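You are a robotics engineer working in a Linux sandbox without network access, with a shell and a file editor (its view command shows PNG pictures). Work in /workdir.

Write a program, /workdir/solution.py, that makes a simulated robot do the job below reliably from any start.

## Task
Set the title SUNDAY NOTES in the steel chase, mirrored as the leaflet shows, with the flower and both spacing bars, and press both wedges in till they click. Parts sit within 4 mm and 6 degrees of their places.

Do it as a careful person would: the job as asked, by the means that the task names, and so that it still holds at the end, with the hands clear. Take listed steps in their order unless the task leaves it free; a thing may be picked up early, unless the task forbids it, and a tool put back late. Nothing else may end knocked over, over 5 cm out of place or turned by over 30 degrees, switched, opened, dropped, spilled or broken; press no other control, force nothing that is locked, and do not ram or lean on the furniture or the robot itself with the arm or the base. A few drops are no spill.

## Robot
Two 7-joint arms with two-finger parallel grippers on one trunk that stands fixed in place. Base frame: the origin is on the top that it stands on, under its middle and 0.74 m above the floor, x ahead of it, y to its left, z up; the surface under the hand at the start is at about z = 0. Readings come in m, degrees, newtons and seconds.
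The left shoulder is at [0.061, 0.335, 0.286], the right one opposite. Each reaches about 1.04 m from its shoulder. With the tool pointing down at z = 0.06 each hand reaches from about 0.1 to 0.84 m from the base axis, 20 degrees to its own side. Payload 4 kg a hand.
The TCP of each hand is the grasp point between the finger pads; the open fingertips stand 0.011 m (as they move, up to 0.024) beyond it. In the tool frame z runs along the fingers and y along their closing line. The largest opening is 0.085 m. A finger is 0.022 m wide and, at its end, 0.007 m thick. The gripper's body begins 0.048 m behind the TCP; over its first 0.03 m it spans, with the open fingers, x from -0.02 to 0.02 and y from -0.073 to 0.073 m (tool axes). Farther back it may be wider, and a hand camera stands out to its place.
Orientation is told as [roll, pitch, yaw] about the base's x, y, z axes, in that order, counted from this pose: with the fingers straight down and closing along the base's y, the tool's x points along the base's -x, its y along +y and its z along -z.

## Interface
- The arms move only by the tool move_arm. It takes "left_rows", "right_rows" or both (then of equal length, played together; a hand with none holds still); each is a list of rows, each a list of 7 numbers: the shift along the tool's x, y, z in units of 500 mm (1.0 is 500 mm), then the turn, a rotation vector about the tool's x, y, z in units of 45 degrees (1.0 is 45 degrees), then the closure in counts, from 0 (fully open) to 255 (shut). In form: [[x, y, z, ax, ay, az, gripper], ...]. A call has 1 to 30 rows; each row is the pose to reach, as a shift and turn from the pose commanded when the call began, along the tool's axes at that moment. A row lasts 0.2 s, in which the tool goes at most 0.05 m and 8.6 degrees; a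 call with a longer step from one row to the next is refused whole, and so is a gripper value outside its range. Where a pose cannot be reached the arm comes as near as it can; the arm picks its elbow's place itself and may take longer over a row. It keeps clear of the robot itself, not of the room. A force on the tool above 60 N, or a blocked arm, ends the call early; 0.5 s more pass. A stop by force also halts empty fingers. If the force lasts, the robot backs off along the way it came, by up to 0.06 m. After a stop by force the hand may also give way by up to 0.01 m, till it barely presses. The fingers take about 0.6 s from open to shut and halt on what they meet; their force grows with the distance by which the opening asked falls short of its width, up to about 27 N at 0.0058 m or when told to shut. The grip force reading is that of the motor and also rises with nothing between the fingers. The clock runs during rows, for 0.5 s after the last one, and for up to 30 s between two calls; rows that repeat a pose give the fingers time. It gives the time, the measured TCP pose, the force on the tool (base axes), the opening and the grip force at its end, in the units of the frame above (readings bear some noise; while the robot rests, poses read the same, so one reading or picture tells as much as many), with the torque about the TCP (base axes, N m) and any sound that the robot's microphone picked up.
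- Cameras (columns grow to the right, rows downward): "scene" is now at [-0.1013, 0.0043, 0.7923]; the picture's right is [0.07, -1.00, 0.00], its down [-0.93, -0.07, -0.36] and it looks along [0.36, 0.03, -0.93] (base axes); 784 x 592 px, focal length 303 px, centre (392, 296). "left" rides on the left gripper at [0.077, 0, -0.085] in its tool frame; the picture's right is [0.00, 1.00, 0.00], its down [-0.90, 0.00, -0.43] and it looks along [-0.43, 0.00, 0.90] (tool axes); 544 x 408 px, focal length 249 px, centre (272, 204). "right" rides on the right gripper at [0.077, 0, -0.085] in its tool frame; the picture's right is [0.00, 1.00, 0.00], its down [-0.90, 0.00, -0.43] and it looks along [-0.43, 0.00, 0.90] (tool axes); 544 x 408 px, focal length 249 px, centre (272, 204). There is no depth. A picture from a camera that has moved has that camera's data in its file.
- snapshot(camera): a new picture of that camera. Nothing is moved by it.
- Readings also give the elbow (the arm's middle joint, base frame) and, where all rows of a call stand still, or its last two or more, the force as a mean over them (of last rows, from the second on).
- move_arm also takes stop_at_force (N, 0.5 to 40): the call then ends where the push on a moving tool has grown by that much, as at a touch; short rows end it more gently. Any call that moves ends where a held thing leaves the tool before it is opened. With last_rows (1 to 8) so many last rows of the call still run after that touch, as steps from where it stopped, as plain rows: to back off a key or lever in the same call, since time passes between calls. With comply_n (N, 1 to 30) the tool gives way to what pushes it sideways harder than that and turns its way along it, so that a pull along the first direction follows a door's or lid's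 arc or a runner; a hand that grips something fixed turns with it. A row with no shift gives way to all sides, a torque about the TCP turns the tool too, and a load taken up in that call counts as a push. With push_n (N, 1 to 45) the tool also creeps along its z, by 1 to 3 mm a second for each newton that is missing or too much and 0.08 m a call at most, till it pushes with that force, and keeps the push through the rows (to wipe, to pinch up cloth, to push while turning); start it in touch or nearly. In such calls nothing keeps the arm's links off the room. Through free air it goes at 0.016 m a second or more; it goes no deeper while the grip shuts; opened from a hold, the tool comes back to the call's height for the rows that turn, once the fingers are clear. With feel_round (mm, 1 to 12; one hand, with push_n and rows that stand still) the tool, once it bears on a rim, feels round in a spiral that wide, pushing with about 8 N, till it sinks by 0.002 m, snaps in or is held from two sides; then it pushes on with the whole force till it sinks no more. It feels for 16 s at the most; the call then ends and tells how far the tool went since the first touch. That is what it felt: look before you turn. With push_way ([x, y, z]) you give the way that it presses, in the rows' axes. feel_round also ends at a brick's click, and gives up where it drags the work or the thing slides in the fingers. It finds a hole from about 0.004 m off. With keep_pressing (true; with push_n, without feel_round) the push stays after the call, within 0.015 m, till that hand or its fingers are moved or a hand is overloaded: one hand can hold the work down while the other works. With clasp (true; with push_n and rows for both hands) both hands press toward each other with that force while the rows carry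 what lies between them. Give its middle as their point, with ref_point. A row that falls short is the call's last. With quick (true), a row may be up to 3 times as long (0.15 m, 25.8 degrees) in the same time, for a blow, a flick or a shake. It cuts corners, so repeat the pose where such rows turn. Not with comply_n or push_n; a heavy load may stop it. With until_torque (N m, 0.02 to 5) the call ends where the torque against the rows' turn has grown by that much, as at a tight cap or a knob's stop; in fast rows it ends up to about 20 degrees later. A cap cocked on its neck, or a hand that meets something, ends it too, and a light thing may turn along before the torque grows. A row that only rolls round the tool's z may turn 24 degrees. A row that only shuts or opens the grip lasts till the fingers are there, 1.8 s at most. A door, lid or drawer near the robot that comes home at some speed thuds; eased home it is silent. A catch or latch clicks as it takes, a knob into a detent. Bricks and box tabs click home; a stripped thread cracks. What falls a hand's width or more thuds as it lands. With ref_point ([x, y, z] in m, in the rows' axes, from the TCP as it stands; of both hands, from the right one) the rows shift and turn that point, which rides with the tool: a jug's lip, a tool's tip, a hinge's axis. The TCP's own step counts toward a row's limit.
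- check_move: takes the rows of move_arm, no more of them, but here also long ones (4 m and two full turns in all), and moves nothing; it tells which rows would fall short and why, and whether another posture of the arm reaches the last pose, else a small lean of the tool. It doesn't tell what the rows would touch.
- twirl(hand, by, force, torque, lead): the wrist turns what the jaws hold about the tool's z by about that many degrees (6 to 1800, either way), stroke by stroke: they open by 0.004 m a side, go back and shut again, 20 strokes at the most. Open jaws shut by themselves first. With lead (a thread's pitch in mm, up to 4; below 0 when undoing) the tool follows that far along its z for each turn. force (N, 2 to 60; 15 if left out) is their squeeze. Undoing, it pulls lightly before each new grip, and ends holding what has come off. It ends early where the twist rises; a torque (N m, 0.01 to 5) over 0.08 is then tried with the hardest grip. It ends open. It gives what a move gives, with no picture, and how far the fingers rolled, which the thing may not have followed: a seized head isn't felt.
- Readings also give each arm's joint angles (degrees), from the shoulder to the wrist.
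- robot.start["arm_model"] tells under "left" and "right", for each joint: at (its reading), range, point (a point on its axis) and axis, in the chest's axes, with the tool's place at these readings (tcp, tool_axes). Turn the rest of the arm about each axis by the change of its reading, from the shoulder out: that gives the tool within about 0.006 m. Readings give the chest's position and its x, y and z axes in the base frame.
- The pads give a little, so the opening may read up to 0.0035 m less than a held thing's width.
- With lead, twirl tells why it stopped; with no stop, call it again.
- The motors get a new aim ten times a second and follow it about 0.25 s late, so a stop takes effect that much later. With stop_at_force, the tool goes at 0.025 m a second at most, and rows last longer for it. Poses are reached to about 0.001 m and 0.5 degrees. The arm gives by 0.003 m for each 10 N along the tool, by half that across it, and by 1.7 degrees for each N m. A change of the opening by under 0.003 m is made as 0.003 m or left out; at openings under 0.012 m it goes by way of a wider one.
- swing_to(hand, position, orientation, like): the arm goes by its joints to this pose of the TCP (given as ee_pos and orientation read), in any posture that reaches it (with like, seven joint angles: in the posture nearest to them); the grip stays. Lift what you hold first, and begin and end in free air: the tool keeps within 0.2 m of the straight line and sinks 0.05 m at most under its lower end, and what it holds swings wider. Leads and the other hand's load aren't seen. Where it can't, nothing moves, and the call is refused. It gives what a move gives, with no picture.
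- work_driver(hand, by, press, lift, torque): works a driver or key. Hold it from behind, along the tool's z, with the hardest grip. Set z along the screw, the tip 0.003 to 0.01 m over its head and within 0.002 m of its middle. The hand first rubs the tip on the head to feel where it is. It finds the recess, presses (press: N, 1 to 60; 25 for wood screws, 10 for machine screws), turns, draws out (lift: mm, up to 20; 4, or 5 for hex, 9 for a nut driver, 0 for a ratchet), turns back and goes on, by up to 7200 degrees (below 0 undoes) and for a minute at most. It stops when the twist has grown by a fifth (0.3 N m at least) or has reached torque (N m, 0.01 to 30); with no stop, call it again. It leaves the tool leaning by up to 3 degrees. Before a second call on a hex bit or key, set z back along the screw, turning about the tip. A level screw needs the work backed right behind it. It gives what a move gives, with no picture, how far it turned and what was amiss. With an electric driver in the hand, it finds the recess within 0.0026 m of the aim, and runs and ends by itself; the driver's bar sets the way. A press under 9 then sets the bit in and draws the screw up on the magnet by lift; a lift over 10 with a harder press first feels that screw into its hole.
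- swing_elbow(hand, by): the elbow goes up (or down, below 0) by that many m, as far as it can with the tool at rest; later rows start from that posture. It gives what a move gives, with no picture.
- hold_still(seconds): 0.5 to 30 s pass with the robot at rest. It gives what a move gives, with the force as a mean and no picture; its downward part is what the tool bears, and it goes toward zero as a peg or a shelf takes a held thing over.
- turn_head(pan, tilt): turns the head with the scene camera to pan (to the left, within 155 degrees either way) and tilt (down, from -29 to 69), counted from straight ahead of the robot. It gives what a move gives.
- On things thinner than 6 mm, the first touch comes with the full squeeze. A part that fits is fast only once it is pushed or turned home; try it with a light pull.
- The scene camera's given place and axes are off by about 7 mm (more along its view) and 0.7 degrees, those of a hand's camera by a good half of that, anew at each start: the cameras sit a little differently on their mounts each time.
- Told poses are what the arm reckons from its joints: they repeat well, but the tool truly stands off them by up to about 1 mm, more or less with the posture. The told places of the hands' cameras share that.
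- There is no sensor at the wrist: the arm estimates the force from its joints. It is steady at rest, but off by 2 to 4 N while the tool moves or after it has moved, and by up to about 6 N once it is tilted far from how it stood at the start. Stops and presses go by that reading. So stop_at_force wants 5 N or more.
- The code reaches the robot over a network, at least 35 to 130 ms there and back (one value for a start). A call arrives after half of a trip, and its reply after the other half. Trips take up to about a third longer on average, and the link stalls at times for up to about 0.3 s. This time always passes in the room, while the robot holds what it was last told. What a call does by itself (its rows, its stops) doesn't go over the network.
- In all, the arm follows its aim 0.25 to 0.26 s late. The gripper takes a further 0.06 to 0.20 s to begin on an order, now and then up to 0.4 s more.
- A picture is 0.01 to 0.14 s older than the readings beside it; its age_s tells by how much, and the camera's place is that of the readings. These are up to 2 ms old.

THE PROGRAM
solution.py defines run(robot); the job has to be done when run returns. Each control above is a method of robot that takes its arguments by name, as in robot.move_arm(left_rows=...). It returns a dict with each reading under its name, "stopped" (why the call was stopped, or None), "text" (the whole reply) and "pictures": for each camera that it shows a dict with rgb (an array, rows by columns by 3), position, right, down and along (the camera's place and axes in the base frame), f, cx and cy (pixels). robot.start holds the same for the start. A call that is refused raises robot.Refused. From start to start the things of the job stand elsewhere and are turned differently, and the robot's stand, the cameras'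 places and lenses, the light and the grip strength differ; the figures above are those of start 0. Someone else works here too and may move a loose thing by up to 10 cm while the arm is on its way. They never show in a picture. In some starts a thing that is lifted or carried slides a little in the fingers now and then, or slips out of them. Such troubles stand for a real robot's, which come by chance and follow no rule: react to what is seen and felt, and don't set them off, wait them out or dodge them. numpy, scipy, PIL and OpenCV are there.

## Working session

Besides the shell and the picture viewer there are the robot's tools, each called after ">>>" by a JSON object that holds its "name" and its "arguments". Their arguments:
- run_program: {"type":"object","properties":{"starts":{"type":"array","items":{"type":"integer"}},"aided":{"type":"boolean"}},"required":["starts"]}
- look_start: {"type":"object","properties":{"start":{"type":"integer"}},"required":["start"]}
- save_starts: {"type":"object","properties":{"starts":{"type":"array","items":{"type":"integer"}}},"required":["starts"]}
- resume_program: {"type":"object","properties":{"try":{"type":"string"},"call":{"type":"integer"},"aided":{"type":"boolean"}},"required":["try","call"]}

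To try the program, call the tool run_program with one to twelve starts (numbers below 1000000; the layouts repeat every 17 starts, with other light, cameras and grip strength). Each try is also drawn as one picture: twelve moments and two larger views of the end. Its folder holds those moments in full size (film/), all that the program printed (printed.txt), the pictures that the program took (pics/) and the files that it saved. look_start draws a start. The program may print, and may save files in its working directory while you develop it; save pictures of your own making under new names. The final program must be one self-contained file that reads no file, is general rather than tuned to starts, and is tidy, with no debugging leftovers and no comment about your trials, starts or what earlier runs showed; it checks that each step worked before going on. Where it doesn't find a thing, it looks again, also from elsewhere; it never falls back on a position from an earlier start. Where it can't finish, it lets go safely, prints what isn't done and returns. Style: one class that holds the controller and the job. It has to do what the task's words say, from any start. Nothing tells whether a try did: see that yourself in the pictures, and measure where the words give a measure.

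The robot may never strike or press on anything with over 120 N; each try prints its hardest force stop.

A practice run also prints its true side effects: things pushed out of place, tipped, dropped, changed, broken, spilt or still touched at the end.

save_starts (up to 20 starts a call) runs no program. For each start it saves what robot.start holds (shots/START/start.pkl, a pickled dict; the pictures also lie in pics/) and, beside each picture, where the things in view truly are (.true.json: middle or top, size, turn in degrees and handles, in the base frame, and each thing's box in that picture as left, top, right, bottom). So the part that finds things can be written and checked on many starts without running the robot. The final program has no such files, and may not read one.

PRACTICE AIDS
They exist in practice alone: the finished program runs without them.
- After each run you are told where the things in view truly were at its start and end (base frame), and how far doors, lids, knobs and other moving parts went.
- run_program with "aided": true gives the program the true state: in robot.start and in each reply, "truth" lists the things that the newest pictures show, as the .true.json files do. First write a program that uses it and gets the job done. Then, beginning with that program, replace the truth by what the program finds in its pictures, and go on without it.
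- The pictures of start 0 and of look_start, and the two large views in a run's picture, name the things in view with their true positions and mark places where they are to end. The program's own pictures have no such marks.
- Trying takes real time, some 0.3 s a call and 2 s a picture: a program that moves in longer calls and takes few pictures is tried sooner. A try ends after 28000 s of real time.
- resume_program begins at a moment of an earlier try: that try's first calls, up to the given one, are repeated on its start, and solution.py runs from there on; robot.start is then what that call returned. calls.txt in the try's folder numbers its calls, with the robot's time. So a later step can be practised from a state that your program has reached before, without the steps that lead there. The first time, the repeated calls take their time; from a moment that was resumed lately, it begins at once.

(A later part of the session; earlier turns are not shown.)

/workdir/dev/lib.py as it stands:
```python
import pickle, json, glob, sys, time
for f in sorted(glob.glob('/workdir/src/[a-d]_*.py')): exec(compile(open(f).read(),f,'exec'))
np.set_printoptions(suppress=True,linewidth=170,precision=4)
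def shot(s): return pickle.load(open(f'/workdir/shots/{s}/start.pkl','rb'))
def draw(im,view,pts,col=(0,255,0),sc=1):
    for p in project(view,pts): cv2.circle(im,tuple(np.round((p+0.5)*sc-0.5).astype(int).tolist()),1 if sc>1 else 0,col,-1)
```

>>> {"name": "run_program", "arguments": {"starts": [178,179,180,181,182,183,185,186,187,188,189,190], "aided": true}}

```text
start 178: the program ran to its end; ended at 855 s after 589 calls; force stops 0; side effects: none; picture: runs/048_start178/film.png
truly, at the start (base frame, m): letter s block middle [0.164, -0.047, 0.012], turned 82.0 degrees; letter u block middle [0.429, 0.102, 0.012], turned 83.0 degrees; letter n block middle [0.25, 0.004, 0.016], turned -22.0 degrees; letter d block middle [0.223, 0.487, 0.015], turned -77.0 degrees; letter a block middle [0.325, 0.176, 0.012], turned -96.0 degrees; letter y block middle [0.464, -0.067, 0.012], turned -25.0 degrees; spacing bar middle [0.525, 0.368, 0.007], turned 125.0 degrees; letter n block middle [0.312, 0.279, 0.015], turned -136.0 degrees; letter o block middle [0.403, -0.105, 0.012], turned 42.0 degrees; letter t block middle [0.387, -0.049, 0.012], turned -28.0 degrees; letter e block middle [0.423, 0.173, 0.012], turned -133.0 degrees; letter s block middle [0.161, 0.326, 0.015], turned 168.0 degrees; flower block middle [0.101, -0.115, 0.012], turned -137.0 degrees; spacing bar middle [0.449, -0.256, 0.007], turned 114.0 degrees; locking wedge middle [0.371, 0.038, 0.009], turned 18.0 degrees; locking wedge middle [0.103, 0.065, 0.009], turned 41.0 degrees
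truly, at the end (base frame, m): letter s block middle [0.29, -0.018, 0.016], turned -90.0 degrees; letter u block middle [0.29, 0.003, 0.016], turned -90.0 degrees; letter n block middle [0.29, 0.027, 0.016], turned -90.0 degrees; letter d block middle [0.29, 0.051, 0.016], turned -90.0 degrees; letter a block middle [0.29, 0.074, 0.016], turned -90.0 degrees; letter y block middle [0.29, 0.097, 0.016], turned -90.0 degrees; spacing bar middle [0.214, 0.05, 0.011], turned 90.0 degrees; letter n block middle [0.24, -0.014, 0.016], turned -90.0 degrees; letter o block middle [0.24, 0.01, 0.016], turned 90.0 degrees; letter t block middle [0.24, 0.032, 0.016], turned -90.0 degrees; letter e block middle [0.239, 0.053, 0.016], turned -90.0 degrees; letter s block middle [0.24, 0.073, 0.016], turned 90.0 degrees; flower block middle [0.24, 0.095, 0.016], turned -90.0 degrees; spacing bar middle [0.265, 0.05, 0.011], turned -90.0 degrees; locking wedge middle [0.289, 0.118, 0.021], turned 90.0 degrees; locking wedge middle [0.239, 0.118, 0.021], turned 90.0 degrees
Trouble: the arm fell short
Trouble: the arm fell short
The title is set, and both wedges have clicked.
truth of 16 worst mm/yaw/tilt [1.3 0.1 0. ] clicks 2
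seated 16 time  855 pictures 110 cpu 107

start 179: the program ran to its end; ended at 735 s after 541 calls; force stops 0; side effects: none; picture: runs/048_start179/film.png
truly, at the start (base frame, m): letter s block middle [0.238, -0.361, 0.017], turned 5.0 degrees; letter u block middle [0.305, -0.041, 0.016], turned 49.0 degrees; letter n block middle [0.229, -0.189, 0.012], turned -111.0 degrees; letter d block middle [0.196, 0.051, 0.012], turned -126.0 degrees; letter a block middle [0.297, 0.156, 0.017], turned 99.0 degrees; letter y block middle [0.445, -0.19, 0.012], turned 90.0 degrees; spacing bar middle [0.239, 0.366, 0.007], turned -167.0 degrees; letter n block middle [0.476, 0.257, 0.012], turned -86.0 degrees; letter o block middle [0.496, -0.052, 0.012], turned 13.0 degrees; letter t block middle [0.408, -0.09, 0.012], turned -4.0 degrees; letter e block middle [0.44, -0.031, 0.012], turned -126.0 degrees; letter s block middle [0.176, -0.106, 0.012], turned -13.0 degrees; flower block middle [0.497, -0.231, 0.012], turned -59.0 degrees; spacing bar middle [0.539, -0.33, 0.007], turned 135.0 degrees; locking wedge middle [0.114, 0.0, 0.009], turned 26.0 degrees; locking wedge middle [0.452, 0.078, 0.009], turned 179.0 degrees
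truly, at the end (base frame, m): letter s block middle [0.29, -0.026, 0.016], turned -90.0 degrees; letter u block middle [0.34, -0.097, 0.016], turned -90.0 degrees; letter n block middle [0.34, -0.073, 0.016], turned -90.0 degrees; letter d block middle [0.34, -0.05, 0.016], turned -90.0 degrees; letter a block middle [0.34, -0.027, 0.016], turned -90.0 degrees; letter y block middle [0.34, -0.004, 0.016], turned -90.0 degrees; spacing bar middle [0.264, -0.05, 0.011], turned 90.0 degrees; letter n block middle [0.29, -0.115, 0.016], turned -90.0 degrees; letter o block middle [0.29, -0.091, 0.016], turned -90.0 degrees; letter t block middle [0.29, -0.068, 0.016], turned -90.0 degrees; letter e block middle [0.29, -0.046, 0.016], turned -90.0 degrees; letter s block middle [0.34, -0.118, 0.016], turned 90.0 degrees; flower block middle [0.29, -0.004, 0.016], turned -90.0 degrees; spacing bar middle [0.315, -0.05, 0.011], turned 90.0 degrees; locking wedge middle [0.289, 0.018, 0.021], turned -90.0 degrees; locking wedge middle [0.339, 0.018, 0.021], turned 90.0 degrees
Trouble: the arm fell short
The title is set, and both wedges have clicked.
truth of 16 worst mm/yaw/tilt [1.9 0.  0. ] clicks 2
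seated 16 time  735 pictures 107 cpu 112

start 180: the program ran to its end; ended at 707 s after 490 calls; force stops 0; side effects: none; picture: runs/048_start180/film.png
truly, at the start (base frame, m): letter s block middle [0.149, -0.142, 0.012], turned -26.0 degrees; letter u block middle [0.118, 0.257, 0.012], turned 32.0 degrees; letter n block middle [0.174, 0.077, 0.012], turned -8.0 degrees; letter d block middle [0.476, 0.138, 0.012], turned 57.0 degrees; letter a block middle [0.39, 0.379, 0.016], turned 138.0 degrees; letter y block middle [0.432, -0.136, 0.012], turned -82.0 degrees; spacing bar middle [0.416, 0.245, 0.007], turned -87.0 degrees; letter n block middle [0.423, 0.102, 0.012], turned 173.0 degrees; letter o block middle [0.293, -0.335, 0.017], turned -89.0 degrees; letter t block middle [0.5, -0.138, 0.012], turned -66.0 degrees; letter e block middle [0.32, 0.357, 0.017], turned 127.0 degrees; letter s block middle [0.354, -0.118, 0.012], turned 36.0 degrees; flower block middle [0.173, -0.015, 0.012], turned 84.0 degrees; spacing bar middle [0.521, -0.267, 0.007], turned 140.0 degrees; locking wedge middle [0.519, 0.277, 0.009], turned -144.0 degrees; locking wedge middle [0.444, 0.019, 0.009], turned -18.0 degrees
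truly, at the end (base frame, m): letter s block middle [0.29, 0.023, 0.016], turned 90.0 degrees; letter u block middle [0.34, -0.047, 0.016], turned -90.0 degrees; letter n block middle [0.34, -0.023, 0.016], turned -90.0 degrees; letter d block middle [0.34, 0.0, 0.016], turned -90.0 degrees; letter a block middle [0.34, 0.023, 0.016], turned -90.0 degrees; letter y block middle [0.34, 0.047, 0.016], turned -90.0 degrees; spacing bar middle [0.315, 0.0, 0.011], turned 90.0 degrees; letter n block middle [0.29, -0.065, 0.016], turned -90.0 degrees; letter o block middle [0.29, -0.041, 0.016], turned 90.0 degrees; letter t block middle [0.29, -0.018, 0.016], turned -90.0 degrees; letter e block middle [0.29, 0.003, 0.016], turned -90.0 degrees; letter s block middle [0.34, -0.068, 0.016], turned 90.0 degrees; flower block middle [0.29, 0.045, 0.016], turned -90.0 degrees; spacing bar middle [0.264, 0.0, 0.011], turned 90.0 degrees; locking wedge middle [0.289, 0.068, 0.021], turned -90.0 degrees; locking wedge middle [0.339, 0.068, 0.021], turned -90.0 degrees
The title is set, and both wedges have clicked.
truth of 16 worst mm/yaw/tilt [1.4 0.2 0. ] clicks 2
seated 16 time  707 pictures 91 cpu 72

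start 181: the program ran to its end; ended at 770 s after 551 calls; force stops 0; side effects: none; picture: runs/048_start181/film.png
truly, at the start (base frame, m): letter s block middle [0.479, -0.058, 0.012], turned 136.0 degrees; letter u block middle [0.083, 0.205, 0.012], turned -23.0 degrees; letter n block middle [0.026, -0.162, 0.012], turned -42.0 degrees; letter d block middle [0.306, 0.424, 0.017], turned 113.0 degrees; letter a block middle [0.213, 0.38, 0.017], turned 5.0 degrees; letter y block middle [0.189, -0.034, 0.017], turned 87.0 degrees; spacing bar middle [0.26, 0.291, 0.007], turned 178.0 degrees; letter n block middle [0.403, 0.503, 0.012], turned -47.0 degrees; letter o block middle [0.139, 0.025, 0.012], turned 28.0 degrees; letter t block middle [0.24, 0.11, 0.016], turned 167.0 degrees; letter s block middle [0.119, 0.141, 0.012], turned 104.0 degrees; flower block middle [0.403, -0.026, 0.012], turned 2.0 degrees; spacing bar middle [0.33, -0.304, 0.007], turned -9.0 degrees; locking wedge middle [0.385, -0.166, 0.009], turned 31.0 degrees; locking wedge middle [0.076, 0.089, 0.009], turned 9.0 degrees; leaflet middle [0.6, 0.218, 0.133], turned -90.0 degrees
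truly, at the end (base frame, m): letter s block middle [0.29, 0.082, 0.016], turned 90.0 degrees; letter u block middle [0.29, 0.103, 0.016], turned -90.0 degrees; letter n block middle [0.24, 0.085, 0.016], turned -90.0 degrees; letter d block middle [0.29, 0.15, 0.016], turned -90.0 degrees; letter a block middle [0.29, 0.173, 0.016], turned -90.0 degrees; letter y block middle [0.29, 0.196, 0.016], turned -90.0 degrees; spacing bar middle [0.265, 0.15, 0.011], turned -90.0 degrees; letter n block middle [0.29, 0.127, 0.016], turned -90.0 degrees; letter o block middle [0.24, 0.109, 0.016], turned 90.0 degrees; letter t block middle [0.24, 0.132, 0.016], turned -90.0 degrees; letter e block middle [0.24, 0.153, 0.016], turned -90.0 degrees; letter s block middle [0.24, 0.173, 0.016], turned 90.0 degrees; flower block middle [0.24, 0.195, 0.016], turned 90.0 degrees; spacing bar middle [0.214, 0.15, 0.011], turned 90.0 degrees; locking wedge middle [0.239, 0.218, 0.021], turned 90.0 degrees; locking wedge middle [0.289, 0.218, 0.021], turned -90.0 degrees
The title is set, and both wedges have clicked.
truth of 16 worst mm/yaw/tilt [1.5 0.1 0. ] clicks 2
seated 16 time  770 pictures 104 cpu 91

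start 182: the program ran to its end; ended at 876 s after 608 calls; force stops 0; side effects: none; picture: runs/048_start182/film.png
truly, at the start (base frame, m): letter s block middle [0.582, -0.215, 0.012], turned 176.0 degrees; letter u block middle [0.405, 0.13, 0.012], turned 110.0 degrees; letter n block middle [0.182, -0.341, 0.012], turned -177.0 degrees; letter d block middle [0.188, 0.056, 0.012], turned 139.0 degrees; letter a block middle [0.453, 0.297, 0.012], turned 167.0 degrees; letter y block middle [0.133, -0.221, 0.012], turned 165.0 degrees; spacing bar middle [0.317, 0.495, 0.007], turned -59.0 degrees; letter n block middle [0.273, 0.255, 0.017], turned 66.0 degrees; letter o block middle [0.302, -0.402, 0.012], turned -174.0 degrees; letter t block middle [0.194, -0.039, 0.012], turned -37.0 degrees; letter e block middle [0.316, 0.105, 0.016], turned 131.0 degrees; letter s block middle [0.46, 0.196, 0.012], turned -153.0 degrees; flower block middle [0.381, -0.178, 0.017], turned 136.0 degrees; spacing bar middle [0.423, -0.024, 0.007], turned 123.0 degrees; locking wedge middle [0.485, 0.086, 0.009], turned -171.0 degrees; locking wedge middle [0.349, 0.195, 0.009], turned -176.0 degrees
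truly, at the end (base frame, m): letter s block middle [0.34, -0.018, 0.016], turned 90.0 degrees; letter u block middle [0.34, 0.003, 0.016], turned -90.0 degrees; letter n block middle [0.289, -0.014, 0.016], turned -90.0 degrees; letter d block middle [0.34, 0.05, 0.016], turned -90.0 degrees; letter a block middle [0.34, 0.073, 0.016], turned -90.0 degrees; letter y block middle [0.34, 0.096, 0.016], turned -90.0 degrees; spacing bar middle [0.264, 0.05, 0.011], turned -90.0 degrees; letter n block middle [0.34, 0.027, 0.016], turned -90.0 degrees; letter o block middle [0.289, 0.01, 0.016], turned -90.0 degrees; letter t block middle [0.289, 0.033, 0.016], turned -90.0 degrees; letter e block middle [0.289, 0.054, 0.016], turned -90.0 degrees; letter s block middle [0.289, 0.073, 0.016], turned -90.0 degrees; flower block middle [0.289, 0.095, 0.016], turned -90.0 degrees; spacing bar middle [0.314, 0.05, 0.011], turned 90.0 degrees; locking wedge middle [0.289, 0.118, 0.021], turned -89.0 degrees; locking wedge middle [0.339, 0.118, 0.021], turned -90.0 degrees
The title is set, and both wedges have clicked.
truth of 16 worst mm/yaw/tilt [1.5 1.  0. ] clicks 2
seated 16 time  876 pictures 115 cpu 115

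start 183: the program ran to its end; ended at 803 s after 546 calls; force stops 0; side effects: none; picture: runs/048_start183/film.png
truly, at the start (base frame, m): letter s block middle [0.497, 0.116, 0.012], turned 99.0 degrees; letter u block middle [0.136, 0.181, 0.012], turned 37.0 degrees; letter n block middle [0.198, 0.178, 0.012], turned 81.0 degrees; letter d block middle [0.454, 0.279, 0.012], turned -62.0 degrees; letter a block middle [0.408, 0.21, 0.012], turned 75.0 degrees; letter y block middle [0.11, 0.04, 0.012], turned -57.0 degrees; spacing bar middle [0.434, 0.414, 0.007], turned -95.0 degrees; letter n block middle [0.226, 0.52, 0.017], turned -110.0 degrees; letter o block middle [0.166, 0.098, 0.012], turned 46.0 degrees; letter t block middle [0.527, -0.125, 0.012], turned -139.0 degrees; letter s block middle [0.512, 0.416, 0.012], turned 120.0 degrees; flower block middle [0.399, -0.296, 0.012], turned -107.0 degrees; spacing bar middle [0.437, -0.115, 0.007], turned -90.0 degrees; locking wedge middle [0.485, 0.193, 0.009], turned -62.0 degrees; locking wedge middle [0.481, 0.0, 0.009], turned -84.0 degrees; type board middle [0.305, -0.125, 0.003], turned -90.0 degrees
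truly, at the end (base frame, m): letter s block middle [0.34, 0.082, 0.016], turned 90.0 degrees; letter u block middle [0.34, 0.103, 0.016], turned -90.0 degrees; letter n block middle [0.34, 0.127, 0.016], turned -90.0 degrees; letter d block middle [0.34, 0.15, 0.016], turned -90.0 degrees; letter a block middle [0.34, 0.173, 0.016], turned -90.0 degrees; letter y block middle [0.34, 0.197, 0.016], turned -90.0 degrees; spacing bar middle [0.264, 0.15, 0.011], turned -90.0 degrees; letter n block middle [0.29, 0.085, 0.016], turned -90.0 degrees; letter o block middle [0.29, 0.109, 0.016], turned 90.0 degrees; letter t block middle [0.29, 0.132, 0.016], turned -90.0 degrees; letter e block middle [0.29, 0.153, 0.016], turned -90.0 degrees; letter s block middle [0.29, 0.172, 0.016], turned 90.0 degrees; flower block middle [0.289, 0.195, 0.016], turned 90.0 degrees; spacing bar middle [0.315, 0.15, 0.011], turned -90.0 degrees; locking wedge middle [0.339, 0.218, 0.021], turned -90.0 degrees; locking wedge middle [0.289, 0.218, 0.021], turned -90.0 degrees
Trouble: the bar is not in the left hand
The title is set, and both wedges have clicked.
truth of 16 worst mm/yaw/tilt [2.6 0.1 0. ] clicks 2
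seated 16 time  803 pictures 100 cpu 95

start 185: the program ran to its end; ended at 793 s after 573 calls; force stops 0; side effects: none; picture: runs/048_start185/film.png
truly, at the start (base frame, m): letter s block middle [0.505, -0.277, 0.012], turned 177.0 degrees; letter u block middle [0.242, 0.219, 0.017], turned 102.0 degrees; letter n block middle [0.334, -0.365, 0.017], turned 107.0 degrees; letter d block middle [0.175, 0.223, 0.017], turned -67.0 degrees; letter a block middle [0.223, 0.141, 0.017], turned 39.0 degrees; letter y block middle [0.415, 0.041, 0.012], turned 104.0 degrees; spacing bar middle [0.413, 0.203, 0.007], turned -93.0 degrees; letter n block middle [0.481, 0.198, 0.012], turned -33.0 degrees; letter o block middle [0.217, -0.35, 0.015], turned 105.0 degrees; letter t block middle [0.288, -0.163, 0.015], turned -175.0 degrees; letter e block middle [0.29, -0.022, 0.016], turned 6.0 degrees; letter s block middle [0.461, -0.121, 0.012], turned -70.0 degrees; flower block middle [0.381, -0.206, 0.014], turned 0.0 degrees; spacing bar middle [0.416, -0.332, 0.007], turned 87.0 degrees; locking wedge middle [0.474, 0.105, 0.009], turned -132.0 degrees; locking wedge middle [0.074, -0.188, 0.009], turned -11.0 degrees
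truly, at the end (base frame, m): letter s block middle [0.29, -0.027, 0.016], turned -90.0 degrees; letter u block middle [0.34, -0.097, 0.016], turned -90.0 degrees; letter n block middle [0.289, -0.115, 0.016], turned -90.0 degrees; letter d block middle [0.34, -0.05, 0.016], turned -90.0 degrees; letter a block middle [0.34, -0.027, 0.016], turned -90.0 degrees; letter y block middle [0.34, -0.004, 0.016], turned -90.0 degrees; spacing bar middle [0.264, -0.05, 0.011], turned 90.0 degrees; letter n block middle [0.34, -0.073, 0.016], turned -90.0 degrees; letter o block middle [0.289, -0.091, 0.016], turned 90.0 degrees; letter t block middle [0.29, -0.068, 0.016], turned -90.0 degrees; letter e block middle [0.29, -0.047, 0.016], turned -90.0 degrees; letter s block middle [0.34, -0.118, 0.016], turned -90.0 degrees; flower block middle [0.289, -0.005, 0.016], turned -90.0 degrees; spacing bar middle [0.315, -0.05, 0.011], turned 90.0 degrees; locking wedge middle [0.339, 0.018, 0.021], turned -90.0 degrees; locking wedge middle [0.289, 0.018, 0.021], turned 90.0 degrees
Trouble: stopped in row 20 (right hand): the held thing left the tool; the commanded pose is now the measured one
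The title is set, and both wedges have clicked.
truth of 16 worst mm/yaw/tilt [2.5 0.3 0. ] clicks 2
seated 16 time  793 pictures 111 cpu 105

start 186: the program ran to its end; ended at 848 s after 582 calls; force stops 0; side effects: none; picture: runs/048_start186/film.png
truly, at the start (base frame, m): letter s block middle [0.402, -0.26, 0.012], turned -78.0 degrees; letter u block middle [0.373, 0.348, 0.017], turned -49.0 degrees; letter n block middle [0.48, -0.253, 0.012], turned -48.0 degrees; letter d block middle [0.184, 0.243, 0.012], turned -2.0 degrees; letter a block middle [0.155, 0.305, 0.012], turned -126.0 degrees; letter y block middle [0.402, -0.014, 0.012], turned 11.0 degrees; spacing bar middle [0.509, 0.434, 0.007], turned 90.0 degrees; letter n block middle [0.335, 0.511, 0.017], turned -102.0 degrees; letter o block middle [0.462, 0.093, 0.012], turned 14.0 degrees; letter t block middle [0.3, 0.177, 0.016], turned -21.0 degrees; letter e block middle [0.402, 0.149, 0.012], turned -7.0 degrees; flower block middle [0.144, -0.005, 0.017], turned -55.0 degrees; spacing bar middle [0.51, -0.144, 0.007], turned -7.0 degrees; locking wedge middle [0.47, 0.169, 0.009], turned 146.0 degrees; locking wedge middle [0.466, 0.278, 0.009], turned -15.0 degrees; type board middle [0.305, 0.425, 0.003], turned -90.0 degrees
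truly, at the end (base frame, m): letter s block middle [0.34, 0.082, 0.016], turned -90.0 degrees; letter u block middle [0.34, 0.103, 0.016], turned -90.0 degrees; letter n block middle [0.289, 0.086, 0.016], turned -90.0 degrees; letter d block middle [0.34, 0.151, 0.016], turned -90.0 degrees; letter a block middle [0.339, 0.174, 0.016], turned -90.0 degrees; letter y block middle [0.34, 0.197, 0.016], turned -90.0 degrees; spacing bar middle [0.264, 0.15, 0.011], turned 90.0 degrees; letter n block middle [0.34, 0.127, 0.016], turned -90.0 degrees; letter o block middle [0.289, 0.109, 0.016], turned -90.0 degrees; letter t block middle [0.289, 0.132, 0.016], turned -90.0 degrees; letter e block middle [0.289, 0.153, 0.016], turned -90.0 degrees; letter s block middle [0.289, 0.173, 0.016], turned 90.0 degrees; flower block middle [0.289, 0.195, 0.016], turned -90.0 degrees; spacing bar middle [0.314, 0.15, 0.011], turned 90.0 degrees; locking wedge middle [0.339, 0.218, 0.021], turned -90.0 degrees; locking wedge middle [0.289, 0.218, 0.021], turned -91.0 degrees
Trouble: the T is not in the right hand
The title is set, and both wedges have clicked.
truth of 16 worst mm/yaw/tilt [0.9 1.  0. ] clicks 2
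seated 16 time  848 pictures 113 cpu 114

start 187: the program ran to its end; ended at 814 s after 597 calls; force stops 0; side effects: none; picture: runs/048_start187/film.png
truly, at the start (base frame, m): letter s block middle [0.333, -0.353, 0.009], turned 76.0 degrees; letter u block middle [0.505, 0.194, 0.012], turned -69.0 degrees; letter n block middle [0.365, -0.082, 0.012], turned -123.0 degrees; letter d block middle [0.448, 0.206, 0.012], turned 96.0 degrees; letter a block middle [0.17, 0.143, 0.012], turned -103.0 degrees; letter y block middle [0.49, -0.057, 0.012], turned -158.0 degrees; spacing bar middle [0.291, 0.188, 0.007], turned -163.0 degrees; letter n block middle [0.512, 0.429, 0.012], turned 119.0 degrees; letter o block middle [0.115, -0.163, 0.012], turned 104.0 degrees; letter t block middle [0.336, -0.196, 0.017], turned 6.0 degrees; letter e block middle [0.468, 0.355, 0.012], turned 88.0 degrees; letter s block middle [0.331, 0.351, 0.017], turned -56.0 degrees; flower block middle [0.256, -0.306, 0.017], turned 19.0 degrees; spacing bar middle [0.474, -0.216, 0.007], turned 132.0 degrees; locking wedge middle [0.188, 0.016, 0.009], turned -130.0 degrees; locking wedge middle [0.518, 0.293, 0.009], turned 154.0 degrees
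truly, at the end (base frame, m): letter s block middle [0.289, 0.073, 0.016], turned -90.0 degrees; letter u block middle [0.34, 0.003, 0.016], turned -90.0 degrees; letter n block middle [0.34, 0.027, 0.016], turned -90.0 degrees; letter d block middle [0.34, 0.05, 0.016], turned -90.0 degrees; letter a block middle [0.34, 0.072, 0.016], turned -90.0 degrees; letter y block middle [0.34, 0.096, 0.016], turned -90.0 degrees; spacing bar middle [0.315, 0.05, 0.011], turned -90.0 degrees; letter n block middle [0.289, -0.015, 0.016], turned -90.0 degrees; letter o block middle [0.29, 0.009, 0.016], turned 90.0 degrees; letter t block middle [0.29, 0.032, 0.016], turned -90.0 degrees; letter e block middle [0.29, 0.053, 0.016], turned -90.0 degrees; letter s block middle [0.34, -0.018, 0.016], turned -90.0 degrees; flower block middle [0.289, 0.095, 0.016], turned 90.0 degrees; spacing bar middle [0.264, 0.05, 0.011], turned 90.0 degrees; locking wedge middle [0.339, 0.118, 0.021], turned -90.0 degrees; locking wedge middle [0.289, 0.118, 0.021], turned -90.0 degrees
Trouble: stopped in row 16 (right hand): the held thing left the tool; the commanded pose is now the measured one
Trouble: stopped in row 4 (left hand): the held thing left the tool; the commanded pose is now the measured one
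The title is set, and both wedges have clicked.
truth of 16 worst mm/yaw/tilt [2.1 0.1 0. ] clicks 2
seated 16 time  814 pictures 123 cpu 127

start 188: the program ran to its end; ended at 689 s after 497 calls; force stops 0; side effects: none; picture: runs/048_start188/film.png
truly, at the start (base frame, m): letter s block middle [0.264, -0.196, 0.012], turned 20.0 degrees; letter u block middle [0.225, 0.171, 0.012], turned -74.0 degrees; letter n block middle [0.144, -0.181, 0.012], turned -118.0 degrees; letter d block middle [0.534, 0.401, 0.012], turned 100.0 degrees; letter a block middle [0.397, 0.183, 0.012], turned 122.0 degrees; letter y block middle [0.274, -0.288, 0.012], turned -33.0 degrees; spacing bar middle [0.462, 0.305, 0.007], turned -133.0 degrees; letter n block middle [0.149, 0.01, 0.012], turned 65.0 degrees; letter o block middle [0.312, -0.077, 0.014], turned 30.0 degrees; letter t block middle [0.435, 0.067, 0.012], turned 9.0 degrees; letter e block middle [0.325, 0.446, 0.014], turned -144.0 degrees; letter s block middle [0.152, 0.244, 0.012], turned -128.0 degrees; flower block middle [0.309, -0.353, 0.012], turned -7.0 degrees; spacing bar middle [0.45, -0.049, 0.007], turned 128.0 degrees; locking wedge middle [0.41, 0.126, 0.009], turned -76.0 degrees; locking wedge middle [0.488, 0.145, 0.009], turned 40.0 degrees
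truly, at the end (base frame, m): letter s block middle [0.34, -0.017, 0.016], turned 90.0 degrees; letter u block middle [0.34, 0.003, 0.016], turned -90.0 degrees; letter n block middle [0.29, -0.015, 0.016], turned -90.0 degrees; letter d block middle [0.34, 0.05, 0.016], turned -90.0 degrees; letter a block middle [0.34, 0.073, 0.016], turned -90.0 degrees; letter y block middle [0.34, 0.096, 0.016], turned -90.0 degrees; spacing bar middle [0.315, 0.05, 0.011], turned -90.0 degrees; letter n block middle [0.34, 0.027, 0.016], turned -90.0 degrees; letter o block middle [0.29, 0.009, 0.016], turned 90.0 degrees; letter t block middle [0.29, 0.032, 0.016], turned -90.0 degrees; letter e block middle [0.289, 0.054, 0.016], turned -90.0 degrees; letter s block middle [0.289, 0.073, 0.016], turned 89.0 degrees; flower block middle [0.289, 0.095, 0.016], turned 89.0 degrees; spacing bar middle [0.264, 0.05, 0.011], turned -90.0 degrees; locking wedge middle [0.339, 0.118, 0.021], turned -90.0 degrees; locking wedge middle [0.289, 0.118, 0.021], turned 90.0 degrees
Trouble: it found no way there; nothing moved
The title is set, and both wedges have clicked.
truth of 16 worst mm/yaw/tilt [1.6 0.8 0. ] clicks 2
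seated 16 time  689 pictures 93 cpu 83

start 189: the program ran to its end; ended at 829 s after 547 calls; force stops 0; side effects: none; picture: runs/048_start189/film.png
truly, at the start (base frame, m): letter s block middle [0.214, 0.122, 0.017], turned -32.0 degrees; letter u block middle [0.25, 0.657, 0.017], turned -172.0 degrees; letter n block middle [0.33, -0.041, 0.017], turned -145.0 degrees; letter d block middle [0.237, 0.453, 0.015], turned -126.0 degrees; letter a block middle [0.36, 0.558, 0.017], turned -109.0 degrees; letter y block middle [0.066, 0.134, 0.012], turned -114.0 degrees; spacing bar middle [0.016, 0.625, 0.007], turned -102.0 degrees; letter n block middle [0.431, 0.582, 0.012], turned -97.0 degrees; letter o block middle [0.185, -0.021, 0.017], turned 96.0 degrees; letter t block middle [0.321, 0.14, 0.015], turned 167.0 degrees; letter e block middle [0.44, 0.36, 0.012], turned -94.0 degrees; flower block middle [0.275, -0.176, 0.012], turned 25.0 degrees; spacing bar middle [0.392, 0.077, 0.007], turned -102.0 degrees; locking wedge middle [0.38, 0.264, 0.009], turned 47.0 degrees; locking wedge middle [0.108, 0.224, 0.009], turned 127.0 degrees; type board middle [0.255, 0.025, 0.003], turned -90.0 degrees
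truly, at the end (base frame, m): letter s block middle [0.29, 0.232, 0.016], turned -90.0 degrees; letter u block middle [0.29, 0.253, 0.016], turned -90.0 degrees; letter n block middle [0.239, 0.235, 0.016], turned -90.0 degrees; letter d block middle [0.289, 0.301, 0.016], turned -90.0 degrees; letter a block middle [0.289, 0.323, 0.016], turned -90.0 degrees; letter y block middle [0.289, 0.347, 0.016], turned -90.0 degrees; spacing bar middle [0.214, 0.3, 0.011], turned 90.0 degrees; letter n block middle [0.289, 0.277, 0.016], turned -90.0 degrees; letter o block middle [0.239, 0.259, 0.016], turned 90.0 degrees; letter t block middle [0.239, 0.282, 0.016], turned -90.0 degrees; letter e block middle [0.239, 0.303, 0.016], turned -90.0 degrees; letter s block middle [0.239, 0.322, 0.016], turned 90.0 degrees; flower block middle [0.239, 0.345, 0.016], turned -90.0 degrees; spacing bar middle [0.264, 0.3, 0.011], turned -90.0 degrees; locking wedge middle [0.289, 0.368, 0.021], turned -90.0 degrees; locking wedge middle [0.239, 0.368, 0.021], turned -90.0 degrees
The title is set, and both wedges have clicked.
truth of 16 worst mm/yaw/tilt [1.3 0.  0. ] clicks 2
seated 16 time  828 pictures 98 cpu 89

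start 190: the program ran to its end; ended at 762 s after 539 calls; force stops 0; side effects: none; picture: runs/048_start190/film.png
truly, at the start (base frame, m): letter s block middle [0.5, -0.325, 0.012], turned -124.0 degrees; letter u block middle [0.168, 0.219, 0.015], turned 79.0 degrees; letter d block middle [0.171, 0.114, 0.012], turned -81.0 degrees; letter a block middle [0.341, 0.07, 0.012], turned 69.0 degrees; letter y block middle [0.289, -0.232, 0.017], turned -58.0 degrees; spacing bar middle [0.454, 0.316, 0.007], turned 61.0 degrees; letter n block middle [0.459, -0.005, 0.012], turned -130.0 degrees; letter o block middle [0.464, -0.445, 0.012], turned -134.0 degrees; letter t block middle [0.327, -0.009, 0.016], turned -25.0 degrees; letter e block middle [0.416, 0.054, 0.012], turned 50.0 degrees; letter s block middle [0.494, 0.189, 0.012], turned 41.0 degrees; flower block middle [0.394, -0.401, 0.015], turned 99.0 degrees; spacing bar middle [0.459, -0.142, 0.007], turned -58.0 degrees; locking wedge middle [0.442, 0.115, 0.009], turned 79.0 degrees; locking wedge middle [0.198, -0.211, 0.009], turned -103.0 degrees; type board middle [0.305, -0.325, 0.003], turned -90.0 degrees
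truly, at the end (base frame, m): letter s block middle [0.29, -0.028, 0.016], turned -90.0 degrees; letter u block middle [0.34, -0.097, 0.016], turned -90.0 degrees; letter n block middle [0.29, -0.115, 0.016], turned -90.0 degrees; letter d block middle [0.34, -0.049, 0.016], turned -90.0 degrees; letter a block middle [0.34, -0.027, 0.016], turned -90.0 degrees; letter y block middle [0.34, -0.003, 0.016], turned -90.0 degrees; spacing bar middle [0.264, -0.05, 0.011], turned -90.0 degrees; letter n block middle [0.34, -0.072, 0.016], turned -90.0 degrees; letter o block middle [0.29, -0.091, 0.016], turned -90.0 degrees; letter t block middle [0.29, -0.068, 0.016], turned -90.0 degrees; letter e block middle [0.29, -0.047, 0.016], turned -90.0 degrees; letter s block middle [0.34, -0.117, 0.016], turned 90.0 degrees; flower block middle [0.29, -0.005, 0.016], turned 90.0 degrees; spacing bar middle [0.315, -0.05, 0.011], turned -90.0 degrees; locking wedge middle [0.339, 0.018, 0.021], turned 91.0 degrees; locking wedge middle [0.289, 0.018, 0.021], turned 90.0 degrees
Trouble: stopped in row 20 (left hand): the held thing left the tool; the commanded pose is now the measured one
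The title is set, and both wedges have clicked.
truth of 16 worst mm/yaw/tilt [1.3 0.6 0. ] clicks 2
seated 16 time  762 pictures 107 cpu 98
```

```bash
cd /workdir && python dev/t50.py 048 2>&1 | grep -E 'NEW|^\[' ; grep -l '!' runs/048*/trace.txt; grep -h '  !' runs/048*/trace.txt | head
```

```text
[(0.01, np.int64(0)), (0.02, np.int64(0)), (0.03, np.int64(0)), (0.04, np.int64(0)), (0.05, np.int64(0)), (0.06, np.int64(0)), (0.08, np.int64(0)), (1, np.int64(2304))]
runs/048_start178/trace.txt
runs/048_start179/trace.txt
runs/048_start180/trace.txt
runs/048_start181/trace.txt
runs/048_start182/trace.txt
runs/048_start183/trace.txt
runs/048_start185/trace.txt
runs/048_start186/trace.txt
runs/048_start187/trace.txt
runs/048_start188/trace.txt
runs/048_start189/trace.txt
runs/048_start190/trace.txt
 710    ! move_arm stopped in row 9 (left hand): the force on the tool changed by as much 
 711    ! move_arm  {'heard': 'snap'}
 838    ! move_arm stopped in row 9 (left hand): the force on the tool changed by as much 
 839    ! move_arm  {'heard': 'snap'}
 278    ! move_arm stopped in row 9 (left hand): the force on the tool changed by as much 
 492    ! move_arm stopped in row 8 (right hand): the force on the tool changed by as muc 
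 604    ! move_arm  {'heard': 'snap'}
 722    ! move_arm  {'heard': 'snap'}
 294    ! move_arm stopped in row 5 (left hand): the force on the tool changed by as much 
 298    ! move_arm stopped in row 8 (left hand): the force on the tool changed by as much 
```

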